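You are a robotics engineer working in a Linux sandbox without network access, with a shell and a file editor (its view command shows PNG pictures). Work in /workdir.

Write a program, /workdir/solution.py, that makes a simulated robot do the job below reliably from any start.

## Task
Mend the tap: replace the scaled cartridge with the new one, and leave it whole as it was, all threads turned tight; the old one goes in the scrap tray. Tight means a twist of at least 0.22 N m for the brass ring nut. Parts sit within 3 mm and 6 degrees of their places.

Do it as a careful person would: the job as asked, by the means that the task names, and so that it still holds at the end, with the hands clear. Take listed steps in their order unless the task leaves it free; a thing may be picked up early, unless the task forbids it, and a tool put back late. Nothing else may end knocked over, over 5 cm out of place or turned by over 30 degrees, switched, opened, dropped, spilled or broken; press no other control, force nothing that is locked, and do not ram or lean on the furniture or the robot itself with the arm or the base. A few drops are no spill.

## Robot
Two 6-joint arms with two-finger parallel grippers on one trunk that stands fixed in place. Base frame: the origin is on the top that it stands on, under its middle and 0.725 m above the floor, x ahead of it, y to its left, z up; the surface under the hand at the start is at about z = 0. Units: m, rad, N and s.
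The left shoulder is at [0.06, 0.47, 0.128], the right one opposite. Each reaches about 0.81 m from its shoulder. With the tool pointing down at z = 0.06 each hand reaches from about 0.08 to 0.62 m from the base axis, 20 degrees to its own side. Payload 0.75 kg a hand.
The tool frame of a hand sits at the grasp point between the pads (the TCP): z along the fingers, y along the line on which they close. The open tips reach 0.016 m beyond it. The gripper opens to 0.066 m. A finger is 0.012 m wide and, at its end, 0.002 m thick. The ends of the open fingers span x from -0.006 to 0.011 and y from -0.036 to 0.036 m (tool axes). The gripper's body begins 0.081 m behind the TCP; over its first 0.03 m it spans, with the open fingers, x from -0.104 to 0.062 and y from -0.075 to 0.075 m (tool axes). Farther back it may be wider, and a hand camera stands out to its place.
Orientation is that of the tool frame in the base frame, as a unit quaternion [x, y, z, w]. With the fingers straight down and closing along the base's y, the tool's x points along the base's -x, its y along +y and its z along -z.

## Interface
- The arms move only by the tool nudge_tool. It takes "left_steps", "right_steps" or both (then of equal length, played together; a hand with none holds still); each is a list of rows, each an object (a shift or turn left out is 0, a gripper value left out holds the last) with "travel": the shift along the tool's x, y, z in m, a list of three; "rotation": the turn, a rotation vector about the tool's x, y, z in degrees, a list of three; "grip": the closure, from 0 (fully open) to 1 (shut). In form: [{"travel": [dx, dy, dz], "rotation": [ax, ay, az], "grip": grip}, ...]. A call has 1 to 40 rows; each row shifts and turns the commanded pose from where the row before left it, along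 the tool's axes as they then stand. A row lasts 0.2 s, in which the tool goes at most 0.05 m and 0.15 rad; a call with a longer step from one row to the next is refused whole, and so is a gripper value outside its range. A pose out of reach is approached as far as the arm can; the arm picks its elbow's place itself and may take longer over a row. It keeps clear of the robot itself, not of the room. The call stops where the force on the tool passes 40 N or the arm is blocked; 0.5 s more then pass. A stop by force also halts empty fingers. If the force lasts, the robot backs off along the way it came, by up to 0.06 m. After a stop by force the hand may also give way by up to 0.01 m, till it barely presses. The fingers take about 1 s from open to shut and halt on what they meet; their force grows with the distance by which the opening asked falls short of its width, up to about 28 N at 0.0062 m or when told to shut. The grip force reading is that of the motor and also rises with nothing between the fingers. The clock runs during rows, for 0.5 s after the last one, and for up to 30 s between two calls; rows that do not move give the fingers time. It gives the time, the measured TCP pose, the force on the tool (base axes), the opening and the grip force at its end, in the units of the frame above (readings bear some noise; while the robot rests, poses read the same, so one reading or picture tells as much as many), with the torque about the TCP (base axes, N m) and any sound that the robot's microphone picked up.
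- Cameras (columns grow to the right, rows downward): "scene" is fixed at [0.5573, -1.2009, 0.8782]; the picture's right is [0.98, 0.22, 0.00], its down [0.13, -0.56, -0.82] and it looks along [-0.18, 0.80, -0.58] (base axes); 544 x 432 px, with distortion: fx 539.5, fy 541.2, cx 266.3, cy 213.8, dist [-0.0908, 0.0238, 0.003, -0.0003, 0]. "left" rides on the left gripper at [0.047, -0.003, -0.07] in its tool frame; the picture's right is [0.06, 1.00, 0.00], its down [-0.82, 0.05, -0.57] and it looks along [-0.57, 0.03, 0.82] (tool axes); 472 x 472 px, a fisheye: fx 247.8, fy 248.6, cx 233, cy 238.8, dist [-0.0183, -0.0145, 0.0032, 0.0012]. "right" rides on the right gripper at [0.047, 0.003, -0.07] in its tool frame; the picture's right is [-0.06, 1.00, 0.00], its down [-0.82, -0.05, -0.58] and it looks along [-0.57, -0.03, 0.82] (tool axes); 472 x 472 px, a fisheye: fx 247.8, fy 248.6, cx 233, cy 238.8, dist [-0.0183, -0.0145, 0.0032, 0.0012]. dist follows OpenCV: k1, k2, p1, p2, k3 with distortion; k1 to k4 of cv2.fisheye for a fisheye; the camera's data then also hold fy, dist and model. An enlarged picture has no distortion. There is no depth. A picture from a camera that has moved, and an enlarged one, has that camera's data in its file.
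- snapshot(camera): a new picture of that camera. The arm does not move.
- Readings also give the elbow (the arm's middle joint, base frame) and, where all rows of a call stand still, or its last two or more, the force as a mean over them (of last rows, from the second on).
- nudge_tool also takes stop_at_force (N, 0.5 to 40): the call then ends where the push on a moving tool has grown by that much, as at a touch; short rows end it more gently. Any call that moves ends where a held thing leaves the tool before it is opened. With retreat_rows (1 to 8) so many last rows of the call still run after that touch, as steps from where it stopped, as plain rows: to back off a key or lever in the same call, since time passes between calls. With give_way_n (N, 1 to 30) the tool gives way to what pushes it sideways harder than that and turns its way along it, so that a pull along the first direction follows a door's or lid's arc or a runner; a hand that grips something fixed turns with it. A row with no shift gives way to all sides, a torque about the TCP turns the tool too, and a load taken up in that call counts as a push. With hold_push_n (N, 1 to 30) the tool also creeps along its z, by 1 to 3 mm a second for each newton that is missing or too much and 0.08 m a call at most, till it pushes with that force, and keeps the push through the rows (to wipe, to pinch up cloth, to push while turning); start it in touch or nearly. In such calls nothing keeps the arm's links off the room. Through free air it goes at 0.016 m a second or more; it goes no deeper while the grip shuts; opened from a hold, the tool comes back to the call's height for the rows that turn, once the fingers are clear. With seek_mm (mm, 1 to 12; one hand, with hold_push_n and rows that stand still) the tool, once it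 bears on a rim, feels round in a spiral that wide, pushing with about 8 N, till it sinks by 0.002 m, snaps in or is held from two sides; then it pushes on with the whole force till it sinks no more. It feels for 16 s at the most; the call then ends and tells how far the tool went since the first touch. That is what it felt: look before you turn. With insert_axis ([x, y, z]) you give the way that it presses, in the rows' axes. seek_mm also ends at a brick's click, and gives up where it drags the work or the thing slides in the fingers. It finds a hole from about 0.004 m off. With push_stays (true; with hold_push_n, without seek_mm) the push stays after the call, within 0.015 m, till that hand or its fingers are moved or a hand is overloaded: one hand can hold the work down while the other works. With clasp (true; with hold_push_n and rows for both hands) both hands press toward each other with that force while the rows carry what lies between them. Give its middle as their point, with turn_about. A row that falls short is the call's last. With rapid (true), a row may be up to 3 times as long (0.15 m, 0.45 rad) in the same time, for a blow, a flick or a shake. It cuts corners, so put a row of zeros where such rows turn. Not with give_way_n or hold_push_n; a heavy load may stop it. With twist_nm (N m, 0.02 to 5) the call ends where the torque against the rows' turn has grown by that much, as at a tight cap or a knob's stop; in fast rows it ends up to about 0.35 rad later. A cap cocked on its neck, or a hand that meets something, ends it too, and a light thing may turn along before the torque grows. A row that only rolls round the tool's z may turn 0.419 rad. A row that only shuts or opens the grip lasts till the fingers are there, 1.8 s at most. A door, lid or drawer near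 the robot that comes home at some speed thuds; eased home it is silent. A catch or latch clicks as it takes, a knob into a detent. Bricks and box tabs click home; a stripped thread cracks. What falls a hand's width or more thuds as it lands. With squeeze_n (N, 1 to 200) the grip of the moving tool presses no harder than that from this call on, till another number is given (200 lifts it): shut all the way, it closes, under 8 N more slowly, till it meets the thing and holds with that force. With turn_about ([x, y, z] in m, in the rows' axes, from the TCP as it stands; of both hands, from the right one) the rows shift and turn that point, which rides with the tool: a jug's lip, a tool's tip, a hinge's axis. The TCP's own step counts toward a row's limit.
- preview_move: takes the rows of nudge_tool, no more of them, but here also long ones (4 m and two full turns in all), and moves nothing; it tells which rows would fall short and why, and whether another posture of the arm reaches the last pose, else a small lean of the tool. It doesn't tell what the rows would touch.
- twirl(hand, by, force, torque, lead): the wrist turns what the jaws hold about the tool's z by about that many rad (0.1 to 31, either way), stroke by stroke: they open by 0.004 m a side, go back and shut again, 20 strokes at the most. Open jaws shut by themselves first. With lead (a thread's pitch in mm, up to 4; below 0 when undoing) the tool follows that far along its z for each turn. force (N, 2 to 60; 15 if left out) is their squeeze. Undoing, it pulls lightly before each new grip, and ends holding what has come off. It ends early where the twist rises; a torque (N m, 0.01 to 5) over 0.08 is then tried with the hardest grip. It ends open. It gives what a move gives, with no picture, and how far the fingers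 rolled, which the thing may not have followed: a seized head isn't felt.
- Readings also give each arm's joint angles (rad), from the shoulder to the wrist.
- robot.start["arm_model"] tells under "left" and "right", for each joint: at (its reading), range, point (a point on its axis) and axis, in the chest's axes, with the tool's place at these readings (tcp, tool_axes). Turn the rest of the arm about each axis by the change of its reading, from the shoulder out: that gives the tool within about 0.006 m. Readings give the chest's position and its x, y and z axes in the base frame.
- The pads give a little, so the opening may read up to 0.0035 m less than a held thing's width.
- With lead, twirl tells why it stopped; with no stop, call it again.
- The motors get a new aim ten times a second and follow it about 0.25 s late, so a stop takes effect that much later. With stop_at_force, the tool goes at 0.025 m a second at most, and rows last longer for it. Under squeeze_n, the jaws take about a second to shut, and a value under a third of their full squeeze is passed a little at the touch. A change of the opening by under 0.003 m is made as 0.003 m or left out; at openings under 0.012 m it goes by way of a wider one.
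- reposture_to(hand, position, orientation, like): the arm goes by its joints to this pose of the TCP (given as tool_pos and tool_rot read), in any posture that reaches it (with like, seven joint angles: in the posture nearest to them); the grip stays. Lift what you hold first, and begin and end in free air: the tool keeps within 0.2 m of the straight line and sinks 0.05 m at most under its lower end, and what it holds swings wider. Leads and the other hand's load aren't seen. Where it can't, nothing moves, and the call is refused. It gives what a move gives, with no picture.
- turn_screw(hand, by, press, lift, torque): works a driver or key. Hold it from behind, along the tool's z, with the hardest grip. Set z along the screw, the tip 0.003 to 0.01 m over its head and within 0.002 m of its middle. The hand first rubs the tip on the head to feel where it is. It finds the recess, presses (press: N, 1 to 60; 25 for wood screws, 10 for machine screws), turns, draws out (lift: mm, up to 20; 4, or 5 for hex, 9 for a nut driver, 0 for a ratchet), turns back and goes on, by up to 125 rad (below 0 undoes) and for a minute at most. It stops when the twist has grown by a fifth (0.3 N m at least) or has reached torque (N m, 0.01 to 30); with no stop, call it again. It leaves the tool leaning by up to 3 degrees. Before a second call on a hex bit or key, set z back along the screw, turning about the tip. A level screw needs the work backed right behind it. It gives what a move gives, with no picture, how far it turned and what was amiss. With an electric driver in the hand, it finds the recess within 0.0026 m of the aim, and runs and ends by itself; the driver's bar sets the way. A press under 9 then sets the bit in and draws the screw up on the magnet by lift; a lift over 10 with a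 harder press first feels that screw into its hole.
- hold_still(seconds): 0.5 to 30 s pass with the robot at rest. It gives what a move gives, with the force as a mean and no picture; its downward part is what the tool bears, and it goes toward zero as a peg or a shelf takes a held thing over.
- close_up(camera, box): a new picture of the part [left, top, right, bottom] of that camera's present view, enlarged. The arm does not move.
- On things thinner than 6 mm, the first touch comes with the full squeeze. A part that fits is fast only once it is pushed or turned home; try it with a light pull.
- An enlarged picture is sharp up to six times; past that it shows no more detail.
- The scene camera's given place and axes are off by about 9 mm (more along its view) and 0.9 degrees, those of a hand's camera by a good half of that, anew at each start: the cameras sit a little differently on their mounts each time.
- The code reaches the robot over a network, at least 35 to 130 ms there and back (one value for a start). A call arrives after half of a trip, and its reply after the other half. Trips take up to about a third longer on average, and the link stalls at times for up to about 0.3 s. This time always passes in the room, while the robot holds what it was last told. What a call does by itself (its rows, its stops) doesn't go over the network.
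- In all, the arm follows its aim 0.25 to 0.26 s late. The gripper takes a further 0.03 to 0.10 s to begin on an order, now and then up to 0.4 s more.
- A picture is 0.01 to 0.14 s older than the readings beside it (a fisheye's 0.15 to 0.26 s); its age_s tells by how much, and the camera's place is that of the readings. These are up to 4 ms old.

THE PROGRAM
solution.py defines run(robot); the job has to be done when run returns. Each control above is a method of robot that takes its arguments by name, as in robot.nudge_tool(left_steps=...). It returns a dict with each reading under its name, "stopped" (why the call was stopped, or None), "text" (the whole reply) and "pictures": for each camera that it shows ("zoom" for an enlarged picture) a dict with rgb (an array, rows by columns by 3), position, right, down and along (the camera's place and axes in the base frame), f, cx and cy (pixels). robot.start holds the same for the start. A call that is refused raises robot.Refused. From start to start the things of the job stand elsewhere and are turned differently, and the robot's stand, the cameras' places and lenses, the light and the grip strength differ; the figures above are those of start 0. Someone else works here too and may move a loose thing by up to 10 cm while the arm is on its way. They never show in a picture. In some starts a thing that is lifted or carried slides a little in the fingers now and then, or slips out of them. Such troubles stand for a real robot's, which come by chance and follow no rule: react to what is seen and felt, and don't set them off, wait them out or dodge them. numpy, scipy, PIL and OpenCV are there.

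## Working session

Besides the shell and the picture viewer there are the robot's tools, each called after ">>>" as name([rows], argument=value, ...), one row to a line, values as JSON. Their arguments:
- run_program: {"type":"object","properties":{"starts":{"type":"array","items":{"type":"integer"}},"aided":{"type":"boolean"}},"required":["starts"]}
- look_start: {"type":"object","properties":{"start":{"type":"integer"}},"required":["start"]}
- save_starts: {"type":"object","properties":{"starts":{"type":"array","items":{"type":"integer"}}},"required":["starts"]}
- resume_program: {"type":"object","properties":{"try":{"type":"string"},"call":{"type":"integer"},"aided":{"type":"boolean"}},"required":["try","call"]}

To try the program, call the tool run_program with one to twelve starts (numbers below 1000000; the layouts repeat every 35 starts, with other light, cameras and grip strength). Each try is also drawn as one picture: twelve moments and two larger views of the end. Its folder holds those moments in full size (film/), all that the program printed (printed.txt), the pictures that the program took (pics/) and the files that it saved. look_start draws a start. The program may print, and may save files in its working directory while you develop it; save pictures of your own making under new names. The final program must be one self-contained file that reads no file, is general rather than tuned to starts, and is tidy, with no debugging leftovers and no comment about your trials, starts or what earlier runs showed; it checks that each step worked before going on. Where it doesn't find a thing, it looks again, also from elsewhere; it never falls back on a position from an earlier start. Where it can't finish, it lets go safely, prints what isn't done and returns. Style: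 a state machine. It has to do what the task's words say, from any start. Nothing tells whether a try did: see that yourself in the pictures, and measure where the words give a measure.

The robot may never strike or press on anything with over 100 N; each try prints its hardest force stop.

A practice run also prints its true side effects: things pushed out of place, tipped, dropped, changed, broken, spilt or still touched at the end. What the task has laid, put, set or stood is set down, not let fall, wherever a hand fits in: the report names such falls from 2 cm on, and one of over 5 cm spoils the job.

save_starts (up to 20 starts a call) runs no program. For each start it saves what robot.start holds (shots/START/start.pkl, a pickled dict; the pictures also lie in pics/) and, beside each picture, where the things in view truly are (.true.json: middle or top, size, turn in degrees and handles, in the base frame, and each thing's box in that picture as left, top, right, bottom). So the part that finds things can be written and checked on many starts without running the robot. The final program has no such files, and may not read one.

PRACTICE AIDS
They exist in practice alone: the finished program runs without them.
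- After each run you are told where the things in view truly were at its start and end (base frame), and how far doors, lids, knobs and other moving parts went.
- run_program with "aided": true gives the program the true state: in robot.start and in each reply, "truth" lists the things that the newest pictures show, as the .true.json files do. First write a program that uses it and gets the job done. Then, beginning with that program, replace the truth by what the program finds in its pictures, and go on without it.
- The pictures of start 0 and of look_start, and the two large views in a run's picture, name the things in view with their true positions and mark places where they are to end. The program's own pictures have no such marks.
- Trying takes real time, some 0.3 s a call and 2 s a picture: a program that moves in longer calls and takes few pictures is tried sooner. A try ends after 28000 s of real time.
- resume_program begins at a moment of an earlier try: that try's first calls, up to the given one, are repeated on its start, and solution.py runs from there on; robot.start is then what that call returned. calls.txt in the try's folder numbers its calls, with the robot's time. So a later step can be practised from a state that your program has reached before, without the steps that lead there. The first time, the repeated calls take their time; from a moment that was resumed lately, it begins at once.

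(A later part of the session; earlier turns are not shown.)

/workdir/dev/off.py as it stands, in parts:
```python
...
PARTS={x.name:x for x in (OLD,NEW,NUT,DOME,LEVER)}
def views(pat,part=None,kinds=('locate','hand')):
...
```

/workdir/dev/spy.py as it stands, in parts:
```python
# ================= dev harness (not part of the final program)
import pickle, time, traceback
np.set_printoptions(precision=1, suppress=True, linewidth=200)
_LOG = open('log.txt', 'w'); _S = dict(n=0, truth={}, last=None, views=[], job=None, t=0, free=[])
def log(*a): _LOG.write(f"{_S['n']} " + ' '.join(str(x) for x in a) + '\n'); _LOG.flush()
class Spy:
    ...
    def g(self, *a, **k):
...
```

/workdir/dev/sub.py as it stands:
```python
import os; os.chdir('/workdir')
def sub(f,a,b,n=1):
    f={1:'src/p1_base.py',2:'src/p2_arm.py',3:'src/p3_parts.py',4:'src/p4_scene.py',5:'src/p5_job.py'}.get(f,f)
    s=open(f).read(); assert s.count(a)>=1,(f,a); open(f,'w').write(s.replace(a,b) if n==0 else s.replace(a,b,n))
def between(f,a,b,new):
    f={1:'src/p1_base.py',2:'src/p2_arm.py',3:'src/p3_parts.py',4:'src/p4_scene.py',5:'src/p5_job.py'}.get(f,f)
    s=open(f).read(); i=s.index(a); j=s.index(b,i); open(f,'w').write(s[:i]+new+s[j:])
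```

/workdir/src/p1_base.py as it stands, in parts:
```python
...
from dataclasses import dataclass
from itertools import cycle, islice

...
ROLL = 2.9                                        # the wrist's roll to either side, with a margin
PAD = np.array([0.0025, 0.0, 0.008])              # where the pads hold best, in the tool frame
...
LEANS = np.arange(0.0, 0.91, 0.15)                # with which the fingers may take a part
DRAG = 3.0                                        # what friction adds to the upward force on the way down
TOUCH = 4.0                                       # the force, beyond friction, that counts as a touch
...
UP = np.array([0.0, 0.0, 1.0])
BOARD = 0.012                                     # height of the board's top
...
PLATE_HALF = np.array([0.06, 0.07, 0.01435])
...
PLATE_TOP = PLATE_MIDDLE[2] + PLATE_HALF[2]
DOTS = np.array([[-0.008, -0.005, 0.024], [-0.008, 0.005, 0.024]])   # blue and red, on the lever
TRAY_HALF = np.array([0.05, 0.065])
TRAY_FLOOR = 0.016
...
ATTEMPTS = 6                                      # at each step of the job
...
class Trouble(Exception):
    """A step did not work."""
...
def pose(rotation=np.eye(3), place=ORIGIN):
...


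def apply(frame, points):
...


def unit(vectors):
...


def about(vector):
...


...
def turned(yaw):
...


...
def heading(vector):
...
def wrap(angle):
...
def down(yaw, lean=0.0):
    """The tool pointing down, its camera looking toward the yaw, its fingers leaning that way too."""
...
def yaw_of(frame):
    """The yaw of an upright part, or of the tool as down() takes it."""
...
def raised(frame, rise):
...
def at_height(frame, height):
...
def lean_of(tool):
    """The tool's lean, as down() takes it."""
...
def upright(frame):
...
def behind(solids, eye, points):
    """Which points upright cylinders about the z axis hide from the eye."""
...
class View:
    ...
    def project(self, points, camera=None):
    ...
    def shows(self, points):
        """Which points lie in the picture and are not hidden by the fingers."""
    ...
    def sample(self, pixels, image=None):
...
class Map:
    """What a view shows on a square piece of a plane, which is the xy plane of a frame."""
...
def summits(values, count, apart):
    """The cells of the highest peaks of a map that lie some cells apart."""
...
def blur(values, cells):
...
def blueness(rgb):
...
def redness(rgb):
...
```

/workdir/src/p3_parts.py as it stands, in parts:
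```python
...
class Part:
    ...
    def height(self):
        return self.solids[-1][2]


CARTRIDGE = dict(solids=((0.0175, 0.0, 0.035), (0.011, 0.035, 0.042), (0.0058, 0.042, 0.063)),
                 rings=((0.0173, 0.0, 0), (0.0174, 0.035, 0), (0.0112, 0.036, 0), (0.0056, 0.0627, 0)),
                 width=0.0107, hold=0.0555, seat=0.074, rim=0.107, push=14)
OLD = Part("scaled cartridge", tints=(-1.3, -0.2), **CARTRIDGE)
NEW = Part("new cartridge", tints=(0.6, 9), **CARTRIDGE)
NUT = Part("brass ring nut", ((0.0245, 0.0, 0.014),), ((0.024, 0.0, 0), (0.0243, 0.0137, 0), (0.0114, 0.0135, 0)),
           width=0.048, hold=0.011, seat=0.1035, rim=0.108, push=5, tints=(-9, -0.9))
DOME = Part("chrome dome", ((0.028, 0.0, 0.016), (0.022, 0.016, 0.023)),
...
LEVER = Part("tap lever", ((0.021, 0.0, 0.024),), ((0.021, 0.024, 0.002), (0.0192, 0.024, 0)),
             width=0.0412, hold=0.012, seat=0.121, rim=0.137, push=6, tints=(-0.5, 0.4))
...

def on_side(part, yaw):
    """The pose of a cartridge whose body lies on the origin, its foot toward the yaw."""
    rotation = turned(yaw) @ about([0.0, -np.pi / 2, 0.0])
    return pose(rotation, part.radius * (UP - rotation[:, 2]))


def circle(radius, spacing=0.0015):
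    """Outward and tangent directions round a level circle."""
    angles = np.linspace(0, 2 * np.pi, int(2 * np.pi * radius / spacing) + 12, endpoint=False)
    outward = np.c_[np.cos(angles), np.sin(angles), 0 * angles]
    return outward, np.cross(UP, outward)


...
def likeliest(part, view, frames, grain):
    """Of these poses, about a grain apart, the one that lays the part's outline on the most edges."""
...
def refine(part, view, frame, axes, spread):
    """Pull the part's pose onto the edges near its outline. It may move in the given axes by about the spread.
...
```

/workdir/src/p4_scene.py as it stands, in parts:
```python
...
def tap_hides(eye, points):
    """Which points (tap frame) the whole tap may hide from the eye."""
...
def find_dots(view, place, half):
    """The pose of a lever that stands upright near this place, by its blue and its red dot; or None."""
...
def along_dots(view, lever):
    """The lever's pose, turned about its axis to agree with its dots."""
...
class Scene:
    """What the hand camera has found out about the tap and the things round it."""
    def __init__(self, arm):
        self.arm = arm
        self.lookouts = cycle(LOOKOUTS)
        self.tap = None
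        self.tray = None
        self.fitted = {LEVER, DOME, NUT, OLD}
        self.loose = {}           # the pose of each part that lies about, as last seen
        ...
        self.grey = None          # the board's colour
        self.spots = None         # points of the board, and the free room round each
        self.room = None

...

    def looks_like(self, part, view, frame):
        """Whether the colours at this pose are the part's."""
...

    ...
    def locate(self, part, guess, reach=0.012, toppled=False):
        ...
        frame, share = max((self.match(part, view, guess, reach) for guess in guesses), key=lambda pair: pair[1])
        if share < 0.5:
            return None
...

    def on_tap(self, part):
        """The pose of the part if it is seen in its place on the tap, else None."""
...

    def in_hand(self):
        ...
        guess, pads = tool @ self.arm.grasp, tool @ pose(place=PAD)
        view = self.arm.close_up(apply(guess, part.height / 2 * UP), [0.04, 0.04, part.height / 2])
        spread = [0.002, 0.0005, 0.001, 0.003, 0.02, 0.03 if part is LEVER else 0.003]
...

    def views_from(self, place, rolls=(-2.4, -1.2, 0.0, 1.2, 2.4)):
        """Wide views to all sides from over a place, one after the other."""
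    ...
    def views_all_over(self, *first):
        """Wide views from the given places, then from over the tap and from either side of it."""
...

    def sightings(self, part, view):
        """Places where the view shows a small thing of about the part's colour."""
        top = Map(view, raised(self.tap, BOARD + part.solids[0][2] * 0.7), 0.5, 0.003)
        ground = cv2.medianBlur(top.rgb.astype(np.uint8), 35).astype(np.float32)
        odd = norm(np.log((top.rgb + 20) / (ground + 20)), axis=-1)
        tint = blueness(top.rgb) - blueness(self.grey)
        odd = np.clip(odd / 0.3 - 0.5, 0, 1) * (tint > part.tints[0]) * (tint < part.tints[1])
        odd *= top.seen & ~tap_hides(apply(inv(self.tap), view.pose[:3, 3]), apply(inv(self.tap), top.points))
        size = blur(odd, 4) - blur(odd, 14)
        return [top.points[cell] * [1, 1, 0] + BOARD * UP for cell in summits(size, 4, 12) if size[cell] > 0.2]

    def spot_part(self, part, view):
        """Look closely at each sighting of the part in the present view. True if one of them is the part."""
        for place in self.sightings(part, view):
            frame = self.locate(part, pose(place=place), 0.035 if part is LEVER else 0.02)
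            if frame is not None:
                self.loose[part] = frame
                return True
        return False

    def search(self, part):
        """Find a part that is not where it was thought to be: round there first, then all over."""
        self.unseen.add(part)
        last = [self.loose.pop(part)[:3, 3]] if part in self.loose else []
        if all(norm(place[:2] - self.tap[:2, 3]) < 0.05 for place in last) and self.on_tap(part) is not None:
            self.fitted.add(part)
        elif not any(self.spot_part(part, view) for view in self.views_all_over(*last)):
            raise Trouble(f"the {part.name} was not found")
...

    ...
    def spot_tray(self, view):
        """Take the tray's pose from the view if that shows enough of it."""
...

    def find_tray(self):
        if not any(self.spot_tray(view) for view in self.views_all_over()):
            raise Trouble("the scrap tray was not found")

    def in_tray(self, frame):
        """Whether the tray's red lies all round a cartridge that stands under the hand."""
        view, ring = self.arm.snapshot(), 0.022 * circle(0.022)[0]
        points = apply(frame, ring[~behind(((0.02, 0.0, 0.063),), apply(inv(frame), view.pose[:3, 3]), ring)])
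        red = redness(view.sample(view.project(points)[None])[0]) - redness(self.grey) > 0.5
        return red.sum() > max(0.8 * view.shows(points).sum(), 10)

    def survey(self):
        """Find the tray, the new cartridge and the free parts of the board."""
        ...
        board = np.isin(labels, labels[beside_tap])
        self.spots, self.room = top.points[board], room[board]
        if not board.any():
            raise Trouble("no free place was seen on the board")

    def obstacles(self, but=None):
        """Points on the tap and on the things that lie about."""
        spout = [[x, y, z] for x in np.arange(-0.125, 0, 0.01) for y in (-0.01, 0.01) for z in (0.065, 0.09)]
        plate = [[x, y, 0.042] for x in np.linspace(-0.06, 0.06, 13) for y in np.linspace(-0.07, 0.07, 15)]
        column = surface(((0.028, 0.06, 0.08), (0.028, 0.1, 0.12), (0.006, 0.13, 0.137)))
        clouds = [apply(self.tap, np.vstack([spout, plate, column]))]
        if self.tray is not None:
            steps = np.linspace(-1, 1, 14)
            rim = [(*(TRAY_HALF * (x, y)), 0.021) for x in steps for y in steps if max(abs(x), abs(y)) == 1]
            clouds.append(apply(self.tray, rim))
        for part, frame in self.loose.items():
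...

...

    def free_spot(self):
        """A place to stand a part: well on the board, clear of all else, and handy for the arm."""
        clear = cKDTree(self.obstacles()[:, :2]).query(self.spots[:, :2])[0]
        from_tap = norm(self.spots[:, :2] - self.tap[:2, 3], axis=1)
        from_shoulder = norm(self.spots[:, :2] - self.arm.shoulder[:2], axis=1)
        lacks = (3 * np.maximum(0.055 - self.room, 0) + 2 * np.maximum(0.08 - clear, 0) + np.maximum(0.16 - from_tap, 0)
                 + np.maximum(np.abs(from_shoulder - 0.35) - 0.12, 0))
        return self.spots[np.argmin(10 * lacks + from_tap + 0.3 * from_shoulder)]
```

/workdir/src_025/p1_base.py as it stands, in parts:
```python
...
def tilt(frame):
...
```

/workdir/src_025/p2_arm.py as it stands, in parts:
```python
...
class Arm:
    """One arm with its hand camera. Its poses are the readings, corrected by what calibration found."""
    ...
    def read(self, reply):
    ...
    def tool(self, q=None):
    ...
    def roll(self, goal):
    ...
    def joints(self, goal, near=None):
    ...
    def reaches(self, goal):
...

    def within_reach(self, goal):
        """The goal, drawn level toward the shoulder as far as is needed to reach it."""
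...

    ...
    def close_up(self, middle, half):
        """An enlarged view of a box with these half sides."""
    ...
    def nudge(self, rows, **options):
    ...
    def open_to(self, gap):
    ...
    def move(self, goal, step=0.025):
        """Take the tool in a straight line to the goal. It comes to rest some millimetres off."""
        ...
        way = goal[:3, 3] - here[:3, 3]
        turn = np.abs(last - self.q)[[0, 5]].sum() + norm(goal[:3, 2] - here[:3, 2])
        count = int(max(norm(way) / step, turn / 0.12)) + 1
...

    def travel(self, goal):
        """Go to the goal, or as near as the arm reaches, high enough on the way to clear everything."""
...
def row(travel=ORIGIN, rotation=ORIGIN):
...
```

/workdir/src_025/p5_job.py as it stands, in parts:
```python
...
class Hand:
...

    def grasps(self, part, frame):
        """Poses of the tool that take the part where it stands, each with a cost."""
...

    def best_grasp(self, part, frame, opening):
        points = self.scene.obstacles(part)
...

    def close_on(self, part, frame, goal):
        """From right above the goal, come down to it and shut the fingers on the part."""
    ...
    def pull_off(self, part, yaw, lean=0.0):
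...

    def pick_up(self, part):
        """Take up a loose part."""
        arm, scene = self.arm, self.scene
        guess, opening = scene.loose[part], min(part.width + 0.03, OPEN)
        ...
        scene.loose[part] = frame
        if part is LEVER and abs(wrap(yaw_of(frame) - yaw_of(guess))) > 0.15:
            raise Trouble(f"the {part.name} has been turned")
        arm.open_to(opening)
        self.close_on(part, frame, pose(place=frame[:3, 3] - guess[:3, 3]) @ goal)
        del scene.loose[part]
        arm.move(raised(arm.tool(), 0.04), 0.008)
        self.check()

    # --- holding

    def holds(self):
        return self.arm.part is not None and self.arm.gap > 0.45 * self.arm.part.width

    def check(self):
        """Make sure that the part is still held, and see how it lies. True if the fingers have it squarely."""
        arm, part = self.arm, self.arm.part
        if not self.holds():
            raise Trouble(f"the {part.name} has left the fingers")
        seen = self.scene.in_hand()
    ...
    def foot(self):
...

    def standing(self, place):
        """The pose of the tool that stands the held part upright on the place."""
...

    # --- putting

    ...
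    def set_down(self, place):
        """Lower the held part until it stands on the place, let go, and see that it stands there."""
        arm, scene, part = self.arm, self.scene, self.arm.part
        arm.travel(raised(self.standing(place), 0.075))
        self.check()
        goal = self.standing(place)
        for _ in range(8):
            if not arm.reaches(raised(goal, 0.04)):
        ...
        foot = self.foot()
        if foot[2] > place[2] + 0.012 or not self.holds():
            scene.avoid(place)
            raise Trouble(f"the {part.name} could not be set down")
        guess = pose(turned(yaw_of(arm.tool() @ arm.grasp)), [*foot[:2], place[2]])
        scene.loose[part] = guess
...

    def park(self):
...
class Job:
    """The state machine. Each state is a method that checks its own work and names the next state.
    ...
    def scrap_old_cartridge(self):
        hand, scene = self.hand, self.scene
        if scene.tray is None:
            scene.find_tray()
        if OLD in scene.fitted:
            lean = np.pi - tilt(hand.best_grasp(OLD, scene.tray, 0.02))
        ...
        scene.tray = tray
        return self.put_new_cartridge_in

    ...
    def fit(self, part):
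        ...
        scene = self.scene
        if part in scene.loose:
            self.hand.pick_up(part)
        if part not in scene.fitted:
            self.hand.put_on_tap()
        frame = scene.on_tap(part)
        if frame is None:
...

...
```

View /workdir/pics/a.png

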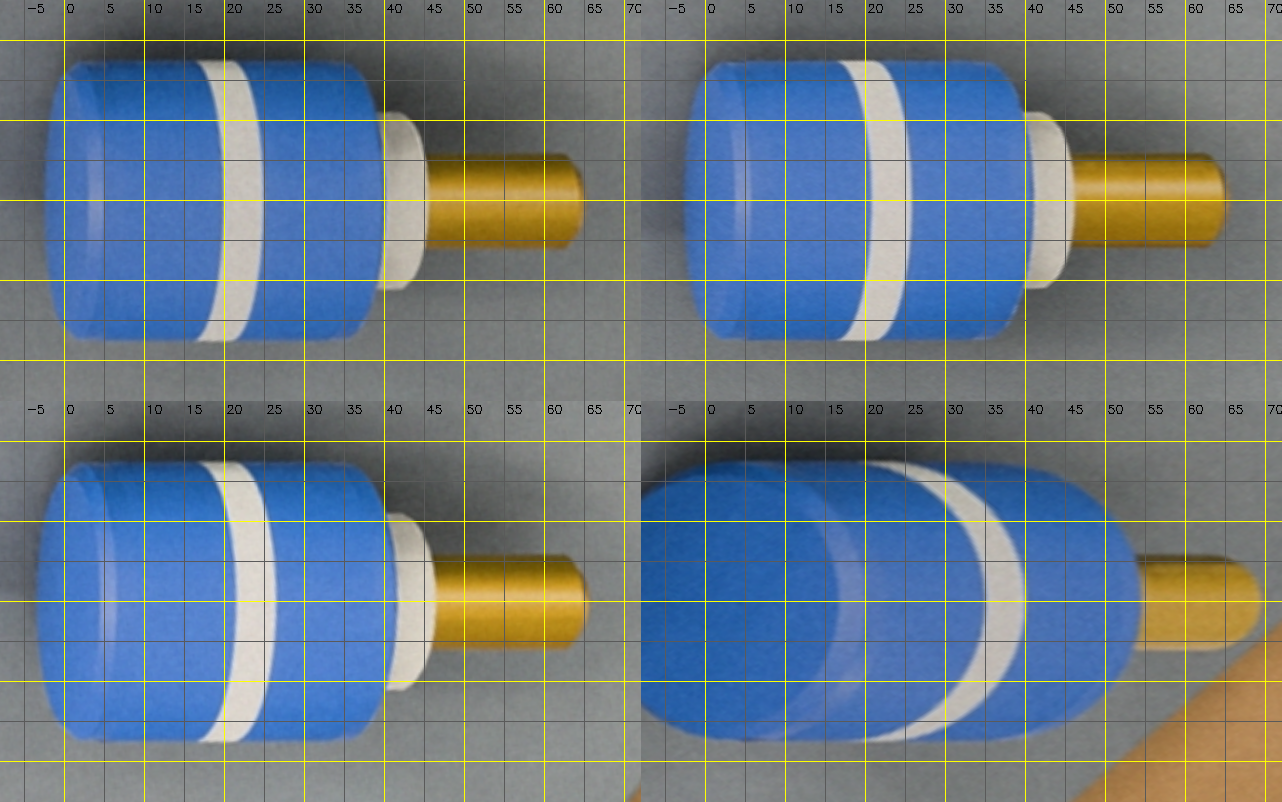

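```bash
cd /workdir && cat > dev/t14.py <<'E'
exec(open('/workdir/dev/off.py').read())
for part in (OLD,NEW):
    R=[]
    for d in views('02[345]*',part):
        if d['F'] is None: continue
        p=apply(d['F'],np.outer([.052,.056,.06],UP)); sh=d['v'].shows(p)
        if d['kind']=='locate': R.append((np.median(blueness(d['v'].sample(d['v'].project(p)[None])))-blueness(d['grey']),sh.all(),d['F'][2,3]>.05))
    R=np.array(R); print(part.name,len(R),np.percentile(R[R[:,1]>0,0],[0,5,50,95,100]),R[R[:,1]==0,0])
E
python dev/t14.py
```

```text
scaled cartridge 30 [-2.73 -2.55 -2.18 -1.84 -1.67] []
new cartridge 93 [-2.56 -2.43 -2.07 -1.33 -0.79] [-2.18  0.43]
```

```bash
cd /workdir && python - <<'E'
exec(open('dev/sub.py').read())
between(4,'    def looks_like(self','    def on_tap(','''    def tint(self, view, points):
        """The blueness of these points in the view, taken from that of the board."""
        return np.median(blueness(view.sample(view.project(points)[None]))) - blueness(self.grey)

    def looks_like(self, part, view, frame):
        """Whether the colours at this pose are the part's."""
        if part is LEVER:
            blue, red = view.sample(view.project(apply(frame, DOTS))[None])[0]
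            return blueness(blue) - blueness(self.grey) > 0.2 and redness(red) - redness(self.grey) > 0.2
        if not upright(frame) and self.tint(view, apply(frame, [part.hold * UP])) > BRASS:
            return False
        radius, _, top = part.solids[0]
        points = apply(frame, 0.85 * radius * circle(radius)[0] + top * UP)
        points = points[view.shows(points)]
        return len(points) >= 10 and part.tints[0] < self.tint(view, points) < part.tints[1]

    def match(self, part, view, guess, reach):
        """The part's pose within this reach of the guess, and the share of its outline that the view confirms."""
        grain = max(reach / 14, 0.001)
        steps = np.arange(-reach, reach + grain / 2, grain)
        frame = likeliest(part, view, [pose(place=[x, y, 0]) @ guess for x in steps for y in steps], grain)
        axes = pose(place=part.middle(frame))
        frame, share = refine(part, view, frame, axes, [0.003, 0.003, 0.0002, 1e-4, 1e-4, 0.05])
        return frame, share * self.looks_like(part, view, frame)

    def locate(self, part, guess, reach=0.012, any_way=False):
        """The pose of a part that rests within this reach of the guess, or None.

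        With any_way, it may also lie on its side there."""
        size = (0.05 if part is LEVER or any_way or not upright(guess) else part.radius) + reach
        view = self.arm.close_up(part.middle(guess), [size, size, part.height / 2])
        if part is LEVER:
            guess, reach = find_dots(view, guess[:3, 3], reach + 0.02), 0.001
            if guess is None:
                return None
        guesses = [guess] + [guess @ on_side(part, yaw) for yaw in np.arange(0, 2 * np.pi, 0.15) if any_way]
        frame, share = max((self.match(part, view, guess, reach) for guess in guesses), key=lambda pair: pair[1])
        if share < (0.5 if upright(frame) else 0.33):
            return None
        return along_dots(view, frame) if part is LEVER else frame

''')
sub(3,'''        return self.solids[-1][2]

''','''        return self.solids[-1][2]

    def middle(self, frame):
        return apply(frame, self.height / 2 * UP)

''')
sub(3,'''CARTRIDGE = dict(''','''BRASS = -0.9             # brass is less blue than this
CARTRIDGE = dict(''')
sub(3,'tints=(-9, -0.9)','tints=(-9, BRASS)')
sub(4,'self.arm.close_up(apply(guess, part.height / 2 * UP), [0.04','self.arm.close_up(part.middle(guess), [0.04')
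E
cat > dev/t12.py <<'E'
exec(open('/workdir/dev/off.py').read()); exec(open('/workdir/src/p4_scene.py').read())
import time
from multiprocessing import Pool
D=[d for d in views('025_start27') if d['kind']=='locate' and d['n']>440 and d['G'][2,3]<.03][:120]+[d for p in (NEW,OLD) for d in views('02[45]*',p,('locate',)) if d['G'][2,3]<.03 and d['F'] is not None and d['true']]
def one(k):
    d=D[k]; part=PARTS[d['part']]
    arm=types.SimpleNamespace(close_up=lambda *a:d['v']); s=Scene(arm); s.grey=d['grey']; s.tap=d['tap']; t=time.process_time()
    R=[s.match(part,d['v'],g,.02) for g in [d['G']]+[d['G']@on_side(part,y) for y in np.arange(0,2*np.pi,.15)]]
    F,sh=max(R[1:],key=lambda r:r[1])
    return d['true'][2],R[0][1],sh,norm(part.middle(F)-d['true'][0]),np.degrees(heading(F[:,2])),norm(d['G'][:2,3]-d['true'][0][:2])
R=np.array(Pool(8).map(one,range(len(D))))
L=R[R[:,0]>45]; U=R[R[:,0]<45]
print('lying true',np.sort(L[L[:,3]<.005,2]),L[L[:,3]<.005,4].round()); print('false',np.sort(L[L[:,3]>.005,2])[-10:],'missed',((L[:,3]>.005)&(L[:,5]<.03)).sum())
print('upright',len(U),np.sort(U[:,1]-U[:,2])[:10],np.sort(U[:,2])[-10:])
E
python dev/t12.py
```

```text
lying true [0.29 0.31 0.31 0.31 0.34 0.35 0.36 0.4  0.41 0.41 0.41 0.41 0.45 0.49 0.51 0.59 0.59 0.63 0.69 0.73 0.77 0.78 0.82 0.83] [-11. -16. -16.  -9.  -0. -15.  -9. -10. -15.  -9.  -9. -16.  -9. -15.  -9.  -9.  -8.  -9. -15.  -9. -15. -14.  -9. -15.]
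false [0. 0. 0. 0. 0. 0. 0. 0. 0. 0.] missed 20
upright 71 [0.12 0.15 0.25 0.26 0.28 0.28 0.3  0.32 0.32 0.33] [0.48 0.5  0.51 0.51 0.52 0.54 0.55 0.56 0.58 0.63]
```

```bash
cd /workdir && python - <<'E'
exec(open('dev/sub.py').read())
sub(4,"self.tint(view, apply(frame, [part.hold * UP])) > BRASS","self.tint(view, apply(frame, 0.004 * circle(0.004)[0] + part.hold * UP)) > BRASS")
E
cat >> dev/t12.py <<'E'
for d,r in zip(D,R):
    if r[0]>45 and r[5]<.03: print(d['n'],r[2].round(2),(r[3]*1000).round(),r[4].round(),d['true'][1],end=' | ')
E
python dev/t12.py
```

```text
lying true [0.36 0.36 0.41 0.43 0.54 0.58 0.58 0.58 0.59 0.59 0.63 0.66 0.67 0.68 0.68 0.68 0.69 0.69 0.69 0.7  0.7  0.71 0.72 0.72 0.73 0.73 0.73 0.77 0.78 0.79 0.8  0.82 0.82 0.83] [-15. -16. -16. -14. -15. -15. -16. -15. -15. -15. -15. -15. -15. -15. -16. -15. -15. -15. -15. -14. -15. -15. -17. -15. -15. -15. -15. -14. -15. -15. -14. -15. -15. -15.]
false [0. 0. 0. 0. 0. 0. 0. 0. 0. 0.] missed 10
upright 71 [0.12 0.15 0.25 0.26 0.28 0.28 0.3  0.32 0.32 0.33] [0.48 0.5  0.51 0.51 0.52 0.54 0.55 0.56 0.58 0.63]
443 0.8 1.0 -15.0 75.0 | 446 0.63 1.0 -16.0 75.0 | 450 0.41 1.0 -16.0 75.0 | 454 0.7 1.0 -14.0 75.0 | 457 0.0 8.0 180.0 75.0 | 460 0.68 1.0 -15.0 75.0 | 464 0.83 1.0 -15.0 75.0 | 468 0.43 2.0 -16.0 75.0 | 474 0.59 1.0 -15.0 75.0 | 477 0.0 32.0 -180.0 75.0 | 480 0.0 24.0 180.0 75.0 | 485 0.69 1.0 -15.0 75.0 | 488 0.68 1.0 -15.0 75.0 | 509 0.73 1.0 -15.0 75.0 | 515 0.54 1.0 -15.0 75.0 | 537 0.68 1.0 -15.0 75.0 | 540 0.79 1.0 -15.0 75.0 | 545 0.36 1.0 -16.0 75.0 | 551 0.58 1.0 -15.0 75.0 | 554 0.0 22.0 180.0 75.0 | 557 0.0 23.0 179.0 75.0 | 560 0.0 9.0 180.0 75.0 | 563 0.72 1.0 -15.0 75.0 | 566 0.73 1.0 -15.0 75.0 | 586 0.77 1.0 -15.0 75.0 | 592 0.73 1.0 -14.0 75.0 | 614 0.72 1.0 -15.0 75.0 | 619 0.82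 1.0 -15.0 75.0 | 622 0.36 2.0 -17.0 75.0 | 628 0.58 1.0 -15.0 75.0 | 631 0.0 61.0 -180.0 75.0 | 634 0.0 24.0 180.0 75.0 | 639 0.71 1.0 -15.0 75.0 | 642 0.67 1.0 -15.0 75.0 | 662 0.78 1.0 -15.0 75.0 | 668 0.69 1.0 -14.0 75.0 | 691 0.7 1.0 -15.0 75.0 | 695 0.82 1.0 -15.0 75.0 | 699 0.59 1.0 -14.0 75.0 | 705 0.58 1.0 -15.0 75.0 | 708 0.0 60.0 179.0 75.0 | 711 0.0 23.0 180.0 75.0 | 716 0.66 1.0 -15.0 75.0 | 719 0.69 1.0 -15.0 75.0 | 
```

```bash
cd /workdir && python - <<'E'
exec(open('dev/sub.py').read())
sub(4,"if share < (0.5 if upright(frame) else 0.33):","if share < 0.5:")
sub(4,'''        if not upright(frame) and self.tint(view, apply(frame, 0.004 * circle(0.004)[0] + part.hold * UP)) > BRASS:
''','''        stem = apply(frame, 0.004 * circle(0.004)[0] + part.hold * UP)
        if not upright(frame) and self.tint(view, stem) > BRASS:
''')
sub(4,'''        self.spots = None         # points''','''        self.board = None         # its corners
        self.spots = None         # points''')
between(4,'    def sightings(self','    def search(self','''    def sightings(self, part, view):
        """Places over which the view shows a small thing of about the part's colour."""
        rise, eye = 0.7 * part.solids[0][2], view.pose[:3, 3]
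        top = Map(view, raised(self.tap, BOARD + rise), 0.5, 0.003)
        around = cv2.medianBlur(top.rgb.astype(np.uint8), 35).astype(np.float32)
        odd = norm(np.log((top.rgb + 20) / (around + 20)), axis=-1)
        tint = blueness(top.rgb) - blueness(self.grey)
        odd = np.clip(odd / 0.3 - 0.5, 0, 1) * (tint > part.tints[0]) * (tint < part.tints[1])
        odd *= top.seen & ~tap_hides(apply(inv(self.tap), eye), apply(inv(self.tap), top.points))
        size = blur(odd, 4) - blur(odd, 14)
        for way in (top.points[cell] - eye for cell in summits(size, 4, 12) if size[cell] > 0.2):
            for level in (PLATE_TOP, BOARD, 0.0):
                place = self.ground(eye + way * (level + rise - eye[2]) / way[2])
                if place[2] >= level:
                    yield place
                    break

    def spot_part(self, part, view):
        """Look closely at each sighting of the part in the present view. True if one of them is the part."""
        for place in self.sightings(part, view):
            frame = self.locate(part, pose(place=place), 0.035 if part is LEVER else 0.02, part in (OLD, NEW))
            if frame is not None:
                self.loose[part] = frame
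                return True
        return False

''')
between(4,'    def in_tray(self','    def survey(self','''    def in_tray(self, part):
        """Whether the tray's red lies all round a cartridge."""
        frame = self.loose[part]
        place = np.r_[part.middle(frame)[:2], TRAY_FLOOR]
        view, = self.views_from(place, [0.0])
        points = place + 0.022 * circle(0.022)[0]
        solids = [(radius + 0.0025, bottom, top) for radius, bottom, top in part.solids]
        points = points[~behind(solids, apply(inv(frame), view.pose[:3, 3]), apply(inv(frame), points))]
        red = redness(view.sample(view.project(points)[None])[0]) - redness(self.grey) > 0.5
        return red.sum() > max(0.8 * view.shows(points).sum(), 10)

''')
sub(4,'''        self.spots, self.room = top.points[board], room[board]
        if not board.any():
            raise Trouble("no free place was seen on the board")
''','''        if not board.any():
            raise Trouble("no free place was seen on the board")
        self.spots, self.room = top.points[board], room[board]
        self.board = cv2.boxPoints(cv2.minAreaRect(self.spots[:, :2].astype(np.float32)))

    def ground(self, place):
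        """The point under this place on the plate, the tray, the board or the table."""
        for frame, half, level in ((self.tap, PLATE_HALF, PLATE_TOP), (self.tray, TRAY_HALF, TRAY_FLOOR)):
            if frame is not None and (np.abs(apply(inv(frame), place))[:2] < half[:2]).all():
                return np.r_[place[:2], level]
        off_board = self.board is not None and cv2.pointPolygonTest(self.board, tuple(place[:2]), True) < -0.02
        return np.r_[place[:2], 0.0 if off_board else BOARD]
''')
sub(4,"[x, y, 0.042] for x","[x, y, PLATE_TOP] for x")
between(4,'    def free_spot(self','        return self.spots[np.argmin','''    def free_spot(self):
        """A place to stand a part: well on the board, clear of all else, and with a free way from the shoulder."""
        points, spots, shoulder = self.obstacles(), self.spots[:, :2], self.arm.shoulder[:2]
        clear = cKDTree(points[:, :2]).query(spots)[0]
        way = cKDTree(points[points[:, 2] > 0.05, :2]).query(spots + 0.09 * unit(shoulder - spots))[0]
        from_tap, from_shoulder = norm(spots - self.tap[:2, 3], axis=1), norm(spots - shoulder, axis=1)
        lacks = np.maximum([3 * (0.055 - self.room), 2 * (0.08 - clear), 0.09 - way, 0.16 - from_tap,
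                            np.abs(from_shoulder - 0.35) - 0.12], 0).sum(0)
''')
# ---- hand
between(5,'    def grasps(self','    def best_grasp','''    def approaches(self, part, frame):
        """Orientations of the tool that take an upright part, each with a cost."""
        if part is LEVER:
            yaws = [(yaw_of(frame) + half + turn, half + abs(turn)) for half in (0, np.pi) for turn in (0, 0.6, -0.6)]
        else:
            yaws = [(self.arm.bearing(frame[:, 3]) + turn, abs(turn)) for turn in np.arange(-2.4, 2.5, 0.3)]
        return [(down(yaw, lean), 0.1 * cost + lean) for yaw, cost in yaws for lean in LEANS]

    def approaches_on_side(self, frame):
        """The same for a cartridge on its side. Best are those along its stem, for they can stand it up."""
        for turn, lean, sign in product((0.0, 0.2, -0.2, 0.4, -0.4), LEANS, (1, -1)):
            fingers = down(self.arm.bearing(frame[:, 3]) + turn, lean)[:, 2]
            across = sign * unit(np.cross(fingers, frame[:3, 2]))
            rotation = np.c_[np.cross(across, fingers), across, fingers]
            if abs(across[2]) < 0.35 and lean_of(rotation) > -0.35:
                slant = abs(lean_of(frame[:3, :3].T @ rotation))
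                yield rotation, abs(across[2]) + 0.3 * abs(turn) + (slant if slant < 0.85 else 1.5 + lean)

    def grasps(self, part, frame):
        """Poses of the tool, within the arm's reach, that take the part where it is, each with a cost."""
        arm = self.arm
        for rotation, cost in self.approaches(part, frame) if upright(frame) else self.approaches_on_side(frame):
            goal = pose(rotation, apply(frame, part.hold * UP)) @ pose(place=-PAD)
            at_tap = raised(self.scene.tap, part.seat) @ inv(frame) @ goal
            if (arm.reaches(raised(goal, 0.04)) and abs(arm.roll(goal)) < ROLL
                    and (part is not LEVER or abs(arm.roll(at_tap)) < ROLL - 0.2)):
                yield goal, cost

''')
sub(5,'''    def pick_up(self, part):
        """Take up a loose part."""
''','''    def take_up(self, part):
        """Take up a loose part as it rests."""
''')
sub(5,'''        if part is LEVER and abs(wrap(yaw_of(frame) - yaw_of(guess))) > 0.15:
            raise Trouble(f"the {part.name} has been turned")
        arm.open_to(opening)
        self.close_on(part, frame, pose(place=frame[:3, 3] - guess[:3, 3]) @ goal)
        del scene.loose[part]
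        arm.move(raised(arm.tool(), 0.04), 0.008)
        self.check()
''','''        if part is LEVER and abs(wrap(yaw_of(frame) - yaw_of(guess))) > 0.15:
            raise Trouble(f"the {part.name} has been turned")
        arm.open_to(opening)
        self.close_on(part, frame, pose(place=apply(frame - guess, part.hold * UP)) @ goal)
        del scene.loose[part]
        arm.move(raised(arm.tool(), 0.04), 0.008)
        self.check()

    def pick_up(self, part):
        """Get a loose part into the fingers from above. One that lies on its side is stood up first."""
        for _ in range(3):
            if self.arm.part is None:
                self.take_up(part)
            if -0.4 < self.slant() < STEEP:
                return
            self.park()
        raise Trouble(f"the {part.name} could not be stood up")
''')
between(5,'    def standing(self','    # --- putting','''    def slant(self):
        """The lean that the tool has when the held part is upright."""
        return lean_of(inv(self.arm.grasp))

    def resting(self, place):
        """The held part's pose on the place, with the fingers pointing away from the shoulder.

        It stands upright unless it is held too far aslant for that."""
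        part, bearing = self.arm.part, self.arm.bearing(place)
        turn = pose(turned((self.slant() < -0.4) * (ROLL - 0.1) - yaw_of(inv(self.arm.grasp))))
        if abs(self.slant()) < STEEP:
            return pose(turned(bearing), place) @ turn
        return pose(place=place) @ on_side(part, bearing) @ turn

''')
E
python - <<'E'
exec(open('/workdir/src/p1_base.py').read()); exec(open('/workdir/src/p2_arm.py').read());exec(open('/workdir/src/p3_parts.py').read())
import pickle,types
np.set_printoptions(precision=2,suppress=True)
a=Arm(types.SimpleNamespace(start=pickle.load(open('/workdir/shots/0/start.pkl','rb'))),'right')
for r in (.23,.3,.4,.5):
  for sl,side in ((-.67,0),(-.85,0),(-1.57,1),(1.57,1),(2.2,1),(-2.2,1),(1.2,1),(-1.1,1)):
    place=a.shoulder*[1,1,0]+[r,0,.012]; rel=pose(down(0,sl),NEW.hold*UP)@pose(place=-PAD)
    turn=pose(turned((sl<-.4)*2.8))
    F=pose(place=place)@(on_side(NEW,0) if side else pose())@turn; g=F@rel
    try: print(r,sl,side,'roll %.2f lean %.2f yz %.2f'%(a.roll(g),lean_of(g),g[2,1]),a.joints(g),a.joints(at_height(g,.205)))
    except Trouble: print(r,sl,'no')
E
```

```text
0.23 -0.67 0 roll -2.79 lean -0.67 yz 0.00 [ 0.39 -0.62  2.83 -0.86  0.58 -1.76] [ 0.39 -0.84  2.45 -0.5   1.06 -2.27]
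0.23 -0.85 0 roll -2.79 lean -0.85 yz 0.00 [ 0.58 -0.6   2.93 -1.3   0.67 -1.2 ] [ 0.58 -0.92  2.56 -0.76  1.05 -1.99]
0.23 -1.57 1 roll -3.13 lean -3.14 yz -0.33 [ 0.34  1.41  2.07  2.5  -2.59 -0.94] [ 0.34  0.72  2.54 -0.95  2.74  1.86]
0.23 1.57 1 roll 0.00 lean 3.14 yz 0.00 [-0.    1.47  2.07  0.   -3.53 -0.  ] [-0.    0.79  2.57  0.   -3.36 -0.  ]
0.23 2.2 1 roll 0.00 lean -2.51 yz 0.00 [-0.    1.27  1.84 -0.    2.54 -0.  ] [-0.    0.65  2.21 -0.    2.8  -0.  ]
0.23 -2.2 1 roll -3.13 lean 2.51 yz -0.33 [ 0.17  1.23  1.85 -0.28  2.5  -3.71] [ 0.17  0.62  2.19 -0.44  2.75 -3.9 ]
0.23 1.2 1 roll 0.00 lean 2.77 yz 0.00 [-0.    1.56  2.25  0.   -3.44 -0.  ] [-0.    0.87  2.81  0.   -3.3   0.  ]
0.23 -1.1 1 roll -3.13 lean -2.67 yz -0.33 [ 0.56  1.5   2.31  2.18 -2.5  -1.26] [ 0.56  0.75  2.84  1.88 -2.6  -1.62]
0.3 -0.67 0 roll -2.79 lean -0.67 yz 0.00 [ 0.24 -0.32  2.64 -0.99  0.42 -1.72] [ 0.24 -0.58  2.32 -0.46  0.87 -2.35]
0.3 -0.85 0 roll -2.79 lean -0.85 yz 0.00 [ 0.34 -0.3   2.75 -1.62  0.49 -1.03] [ 0.34 -0.64  2.44 -0.74  0.77 -2.07]
0.3 -1.57 1 roll -3.13 lean -3.14 yz -0.33 [ 0.26  1.36  1.89  2.09 -2.76 -1.29] [ 0.26  0.72  2.32  1.53 -2.81 -1.89]
0.3 1.57 1 roll 0.00 lean 3.14 yz 0.00 [-0.    1.41  1.89  0.   -3.3  -0.  ] [-0.    0.76  2.35 -0.   -3.11 -0.  ]
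0.3 2.2 1 roll 0.00 lean -2.51 yz 0.00 [-0.    1.3   1.58 -0.    2.77 -0.  ] [-0.    0.74  1.93 -0.    2.99 -0.  ]
0.3 -2.2 1 roll -3.14 lean 2.51 yz -0.33 [ 0.14  1.27  1.58 -0.45  2.71 -3.88] [ 0.14  0.72  1.91 -0.83  2.89 -4.28]
0.3 1.2 1 roll 0.00 lean 2.77 yz 0.00 [-0.    1.43  2.13  0.   -3.19  0.  ] [-0.    0.73  2.62 -0.   -2.97 -0.  ]
0.3 -1.1 1 roll -3.13 lean -2.67 yz -0.33 [ 0.35  1.38  2.19  1.7  -2.69 -1.61] [ 0.35  0.64  2.66  1.16 -2.64 -2.22]
0.4 -0.67 0 roll -2.79 lean -0.67 yz 0.00 [ 0.16 -0.01  2.31 -0.93  0.38 -1.84] [ 0.16 -0.23  2.05 -0.44  0.77 -2.41]
0.4 -0.85 0 roll -2.79 lean -0.85 yz 0.00 [ 0.21 -0.    2.42 -1.69  0.41 -1.06] [ 0.21 -0.29  2.18 -0.75  0.61 -2.11]
0.4 -1.57 1 roll -3.13 lean -3.14 yz -0.33 [ 0.19  1.38  1.54  1.16 -2.77 -2.21] [ 0.19  0.8   1.95  0.83 -2.68 -2.57]
0.4 1.57 1 roll 0.00 lean 3.14 yz 0.00 [-0.    1.41  1.55 -0.   -2.96 -0.  ] [-0.    0.82  1.98 -0.   -2.8  -0.  ]
0.4 2.2 1 roll 0.00 lean -2.51 yz 0.00 [-0.    1.46  1.05  0.01  3.15  0.  ] [-0.    2.17 -1.06  0.    4.55 -0.  ]
0.4 -2.2 1 roll -3.14 lean 2.51 yz -0.33 [ 0.11  1.44  1.05 -1.48  2.94 -4.92] [ 0.11  0.92  1.42 -2.09  2.91 -5.54]
0.4 1.2 1 roll 0.00 lean 2.77 yz 0.00 [-0.    1.35  1.86 -0.   -2.84 -0.  ] [-0.    0.71  2.28 -0.   -2.63 -0.  ]
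0.4 -1.1 1 roll -3.13 lean -2.67 yz -0.33 [ 0.23  1.29  1.94  0.93 -2.63 -2.34] [ 0.23  0.64  2.33  0.66 -2.44 -2.67]
0.5 -0.67 0 roll -2.80 lean -0.67 yz 0.00 [ 0.12  0.26  1.93 -0.72  0.43 -2.1 ] [ 0.12  0.09  1.69 -0.4   0.79 -2.49]
0.5 -0.85 0 roll -2.79 lean -0.85 yz 0.00 [ 0.15  0.25  2.05 -1.44  0.37 -1.37] [ 0.15  0.03  1.84 -0.69  0.59 -2.21]
0.5 -1.57 1 roll -3.14 lean -3.14 yz -0.33 [ 0.15  1.52  1.03  0.6  -2.52 -2.79] [ 0.15  0.97  1.49  0.54 -2.44 -2.87]
0.5 1.57 1 roll 0.00 lean 3.14 yz 0.00 [-0.    1.54  1.05 -0.   -2.59 -0.  ] [-0.    0.97  1.53 -0.   -2.51 -0.  ]
0.5 2.2 no
0.5 -2.2 no
0.5 1.2 1 roll 0.00 lean 2.77 yz 0.00 [-0.    1.38  1.5  -0.   -2.51 -0.  ] [-0.    0.81  1.9  -0.   -2.34 -0.  ]
0.5 -1.1 1 roll -3.14 lean -2.67 yz -0.33 [ 0.17  1.32  1.59  0.57 -2.38 -2.71] [ 0.17  0.74  1.96  0.48 -2.2  -2.85]
```

```bash
cd /workdir && python - <<'E'
exec(open('dev/sub.py').read())
sub(1,'from itertools import cycle, islice','from itertools import cycle, islice, product')
sub(1,'''DRAG = 3.0 ''','''SKEW = 0.7                                        # fingers that lean far point this much aside, to keep the wrist bent
DRAG = 3.0 ''')
between(3,'def on_side','def circle(','''def on_side(part, yaw):
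    """The pose of a cartridge whose body lies on the origin, its foot toward the yaw and its x down."""
    rotation = turned(yaw + np.pi) @ about([0.0, np.pi / 2, 0.0])
    return pose(rotation, part.radius * (UP - rotation[:, 2]))


''')
sub(2,'''    def within_reach(self''','''    def suits(self, goal):
        """Whether the arm can work at the goal: within its reach and its roll, and with its wrist bent."""
        if self.reaches(raised(goal, 0.04)):
            with suppress(Trouble):
                q = self.joints(goal)
                return abs(q[5]) < ROLL and q[4] > 0.3
        return False

    def within_reach(self''')
sub(2,'np.abs(last - self.q)[[0, 5]].sum()','np.abs(last - self.q)[[0, 3, 5]].sum()')
between(4,'    def find_tray(self','    def survey(self','''    def find_tray(self):
        last = [] if self.tray is None else [self.tray[:3, 3]]
        if not any(self.spot_tray(view) for view in self.views_all_over(*last)):
            raise Trouble("the scrap tray was not found")

    def in_tray(self, part):
        """See where the tray is now, and whether the part is in it."""
        self.find_tray()
        return part in self.loose and self.ground(part.middle(self.loose[part]))[2] == TRAY_FLOOR

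''')
sub(5,"product((0.0, 0.2, -0.2, 0.4, -0.4), LEANS, (1, -1))","product(np.linspace(-1.5, 1.5, 13) * SKEW, LEANS, (1, -1))")
sub(5,"abs(across[2]) + 0.3 * abs(turn) + (","abs(across[2]) + 0.1 * abs(turn) + (")
sub(5,'''            if (arm.reaches(raised(goal, 0.04)) and abs(arm.roll(goal)) < ROLL
                    and (part is not LEVER or abs(arm.roll(at_tap)) < ROLL - 0.2)):''','''            if arm.suits(goal) and (part is not LEVER or abs(arm.roll(at_tap)) < ROLL - 0.2):''')
sub(5,'''            if -0.4 < self.slant() < STEEP:''','''            if self.holds_from_above():''')
between(5,'    def resting(self','    # --- putting','''    def holds_from_above(self):
        return -0.4 < self.slant() < 1.1

    def resting(self, place):
        """The held part's pose on the place, turned to suit the arm: upright, unless it is held too far aslant."""
        arm, slant = self.arm, self.slant()
        yaw = arm.bearing(place) + (0.0 if self.holds_from_above() else SKEW)
        fingers_along_x = pose(turned((np.pi if slant < -0.4 else 0.0) - yaw_of(inv(arm.grasp))))
        rest = pose(turned(yaw)) if -0.9 < slant < 1.1 else on_side(arm.part, yaw)
        return pose(place=place) @ rest @ fingers_along_x

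''')
sub(5,'''        """Lower the held part until it stands on the place, let go, and see that it stands there."""''','''        """Lower the held part until it rests on the place, let go, and see that it is there."""''')
sub(5,'''        arm.travel(raised(self.standing(place), 0.075))
        self.check()
        goal = self.standing(place)
''','''        arm.travel(raised(self.resting(place) @ inv(arm.grasp), 0.075))
        self.check()
        rest = self.resting(place)
        goal = rest @ inv(arm.grasp)
''')
sub(5,"if foot[2] > place[2] + 0.012 or","if foot[2] > rest[2, 3] + 0.012 or")
sub(5,"guess = pose(turned(yaw_of(arm.tool() @ arm.grasp)), [*foot[:2], place[2]])","guess = pose(rest[:3, :3], [*foot[:2], rest[2, 3]])")
sub(5,'''            if part is LEVER:
                return raised(scene.tap, part.seat) @ inv(arm.grasp)
            return self.standing(apply(scene.tap, part.seat * UP))
''','''            seat = raised(scene.tap, part.seat)
            return (seat if part is LEVER else self.resting(seat[:3, 3])) @ inv(arm.grasp)
''')
between(5,'''        if scene.tray is None:
            scene.find_tray()
        if OLD''','        return self.put_new_cartridge_in','''        if not scene.in_tray(OLD):
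            if OLD in scene.fitted:
                lean = abs(lean_of(hand.best_grasp(OLD, scene.tray, 0.02)))
                hand.pull_off(OLD, self.bearing(), lean)
            hand.pick_up(OLD)
            hand.set_down(scene.tray[:3, 3])
            if not scene.in_tray(OLD):
                raise Trouble("the scaled cartridge is not in the tray")
''')
sub(5,'''        if part in scene.loose:
            self.hand.pick_up(part)
        if part not in scene.fitted:
''','''        if part not in scene.fitted:
            self.hand.pick_up(part)
''')
sub('dev/spy.py',"import pickle, time, traceback","import pickle, time, traceback\ndef tilt(frame): return np.arccos(np.clip(frame[2, 2], -1.0, 1.0))")
E
cat > dev/f1.py <<'E'
# fault injection: drop the new cartridge again and again, and get it back
def _drop(self):
    a=self.arm; rng=np.random.default_rng()
    a.move(a.within_reach(raised(a.tool(), rng.uniform(0.0,0.04))@pose(about([rng.uniform(-.4,.4),rng.uniform(-.4,.4),0]))))
    a.open_to(0.04); a.nudge([row()]*5); a.open_to(0.0); log('=== DROP'); self.hand.check()
def _t(self):
    self.hand.pick_up(NEW); log('=== HAVE IT', round(self.hand.slant(),2))
    _S['k']=_S.get('k',0)+1
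    if _S['k']>=5: self.hand.park(); return None
    _drop(self)
_t.__name__='test'
Job.take_lever_off=_t; ATTEMPTS=8
E
tools/mk dev/f1.py
```

```text
(no output)
```

>>> run_program(starts=[27,32,0,9], aided=true)

```text
start 27: the program ran to its end; ended at 1085 s after 555 calls; force stops 0; side effects: none; picture: runs/026_start27/film.png
truly, at the start (base frame, m): mixer tap body middle [0.191, -0.034, 0.06], turned -93.0 degrees; new cartridge middle [0.318, 0.092, 0.044], turned 128.0 degrees; chrome dome middle [0.222, -0.036, 0.109], turned -93.0 degrees; tap lever middle [0.195, -0.034, 0.133], turned -93.0 degrees; scrap tray top [0.182, 0.169, 0.016], turned -117.0 degrees; plumbing board middle [0.281, -0.013, 0.006], turned -85.0 degrees; scrap tray middle [0.182, 0.169, 0.025], turned -117.0 degrees; tap leaflet middle [0.579, -0.078, 0.133], turned -90.0 degrees
truly, at the end (base frame, m): mixer tap body middle [0.191, -0.034, 0.06], turned -93.0 degrees; new cartridge middle [0.252, 0.104, 0.036], turned 97.0 degrees; chrome dome middle [0.222, -0.036, 0.109], turned -93.0 degrees; tap lever middle [0.195, -0.034, 0.133], turned -93.0 degrees; scrap tray top [0.182, 0.169, 0.016], turned -117.0 degrees; tap leaflet middle [0.579, -0.078, 0.133], turned -90.0 degrees; plumbing board middle [0.281, -0.013, 0.006], turned -85.0 degrees; scrap tray middle [0.182, 0.169, 0.025], turned -117.0 degrees
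Not done: the step 'test' and all after it, because the new cartridge was not where it had been.

start 32: the program ran to its end; ended at 340 s after 237 calls; force stops 0; side effects: none; picture: runs/026_start32/film.png
truly, at the start (base frame, m): mixer tap body middle [0.266, -0.139, 0.06], turned -72.0 degrees; new cartridge middle [0.376, 0.112, 0.044], turned -120.0 degrees; chrome dome middle [0.296, -0.13, 0.109], turned -72.0 degrees; tap lever middle [0.27, -0.138, 0.133], turned -72.0 degrees; scrap tray top [0.217, 0.059, 0.016], turned -175.0 degrees; plumbing board middle [0.306, -0.07, 0.006], turned -89.0 degrees; tap leaflet middle [0.595, -0.084, 0.133], turned -92.0 degrees; scrap tray middle [0.217, 0.059, 0.025], turned -175.0 degrees
truly, at the end (base frame, m): mixer tap body middle [0.266, -0.139, 0.06], turned -72.0 degrees; new cartridge middle [0.219, -0.286, 0.044], turned -153.0 degrees; chrome dome middle [0.296, -0.13, 0.109], turned -72.0 degrees; tap lever middle [0.27, -0.138, 0.133], turned -72.0 degrees; scrap tray top [0.217, 0.059, 0.016], turned -175.0 degrees; plumbing board middle [0.306, -0.07, 0.006], turned -89.0 degrees; scrap tray middle [0.217, 0.059, 0.025], turned -175.0 degrees; tap leaflet middle [0.595, -0.084, 0.133], turned -92.0 degrees
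The tap is mended, and the scaled cartridge is in the scrap tray.

start 0: the program ran to its end; ended at 848 s after 543 calls; force stops 0; side effects: none; picture: runs/026_start0/film.png
truly, at the start (base frame, m): mixer tap body middle [0.397, -0.315, 0.06], turned -90.0 degrees; new cartridge middle [0.294, -0.113, 0.044], turned 10.0 degrees; chrome dome middle [0.429, -0.316, 0.109], turned -90.0 degrees; tap lever middle [0.402, -0.315, 0.133], turned -90.0 degrees; scrap tray top [0.122, -0.102, 0.016], turned -46.0 degrees; utility room door lever middle [0.416, 0.479, 0.296], turned to -0.0 degrees (shut 0.0, open 40.0); plumbing board middle [0.331, -0.248, 0.006], turned -46.0 degrees; utility room door middle [0.613, 0.69, 0.274], turned to 88.0 degrees (shut 0.0, open 100.0); scrap tray middle [0.122, -0.102, 0.025], turned -46.0 degrees; tap leaflet middle [0.541, -0.052, 0.133], turned -45.0 degrees
truly, at the end (base frame, m): mixer tap body middle [0.397, -0.315, 0.06], turned -90.0 degrees; new cartridge middle [0.423, -0.475, 0.044], turned 55.0 degrees; chrome dome middle [0.429, -0.316, 0.109], turned -90.0 degrees; tap lever middle [0.402, -0.315, 0.133], turned -90.0 degrees; scrap tray top [0.122, -0.102, 0.016], turned -46.0 degrees; utility room door lever middle [0.416, 0.479, 0.296], turned to -0.0 degrees (shut 0.0, open 40.0); plumbing board middle [0.331, -0.248, 0.006], turned -46.0 degrees; utility room door middle [0.613, 0.69, 0.274], turned to 88.0 degrees (shut 0.0, open 100.0); tap leaflet middle [0.541, -0.052, 0.133], turned -45.0 degrees
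truly, parts that move: utility room door lever turns from 0 (shut) to 40 (open) degrees: -0 at the start, -0 to -0 on the way, -0 at the end; utility room door turns from 0 (shut) to 100 (open) degrees: 88 at the start, 88 to 88 on the way, 88 at the end
The tap is mended, and the scaled cartridge is in the scrap tray.

start 9: the program ran to its end; ended at 400 s after 273 calls; force stops 0; side effects: none; picture: runs/026_start9/film.png
truly, at the start (base frame, m): mixer tap body middle [0.253, -0.25, 0.06], turned -103.0 degrees; new cartridge middle [0.297, -0.114, 0.044], turned -52.0 degrees; chrome dome middle [0.284, -0.257, 0.109], turned -103.0 degrees; tap lever middle [0.258, -0.251, 0.133], turned -103.0 degrees; scrap tray top [0.261, 0.066, 0.016], turned -88.0 degrees; plumbing board middle [0.32, -0.182, 0.006], turned -88.0 degrees; tap leaflet middle [0.595, -0.15, 0.133], turned -90.0 degrees
truly, at the end (base frame, m): mixer tap body middle [0.253, -0.25, 0.06], turned -103.0 degrees; new cartridge middle [0.282, -0.418, 0.044], turned -92.0 degrees; chrome dome middle [0.284, -0.257, 0.109], turned -103.0 degrees; tap lever middle [0.258, -0.251, 0.133], turned -103.0 degrees; scrap tray top [0.261, 0.066, 0.016], turned -88.0 degrees; plumbing board middle [0.32, -0.182, 0.006], turned -88.0 degrees; tap leaflet middle [0.595, -0.15, 0.133], turned -90.0 degrees
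The tap is mended, and the scaled cartridge is in the scrap tray.
```

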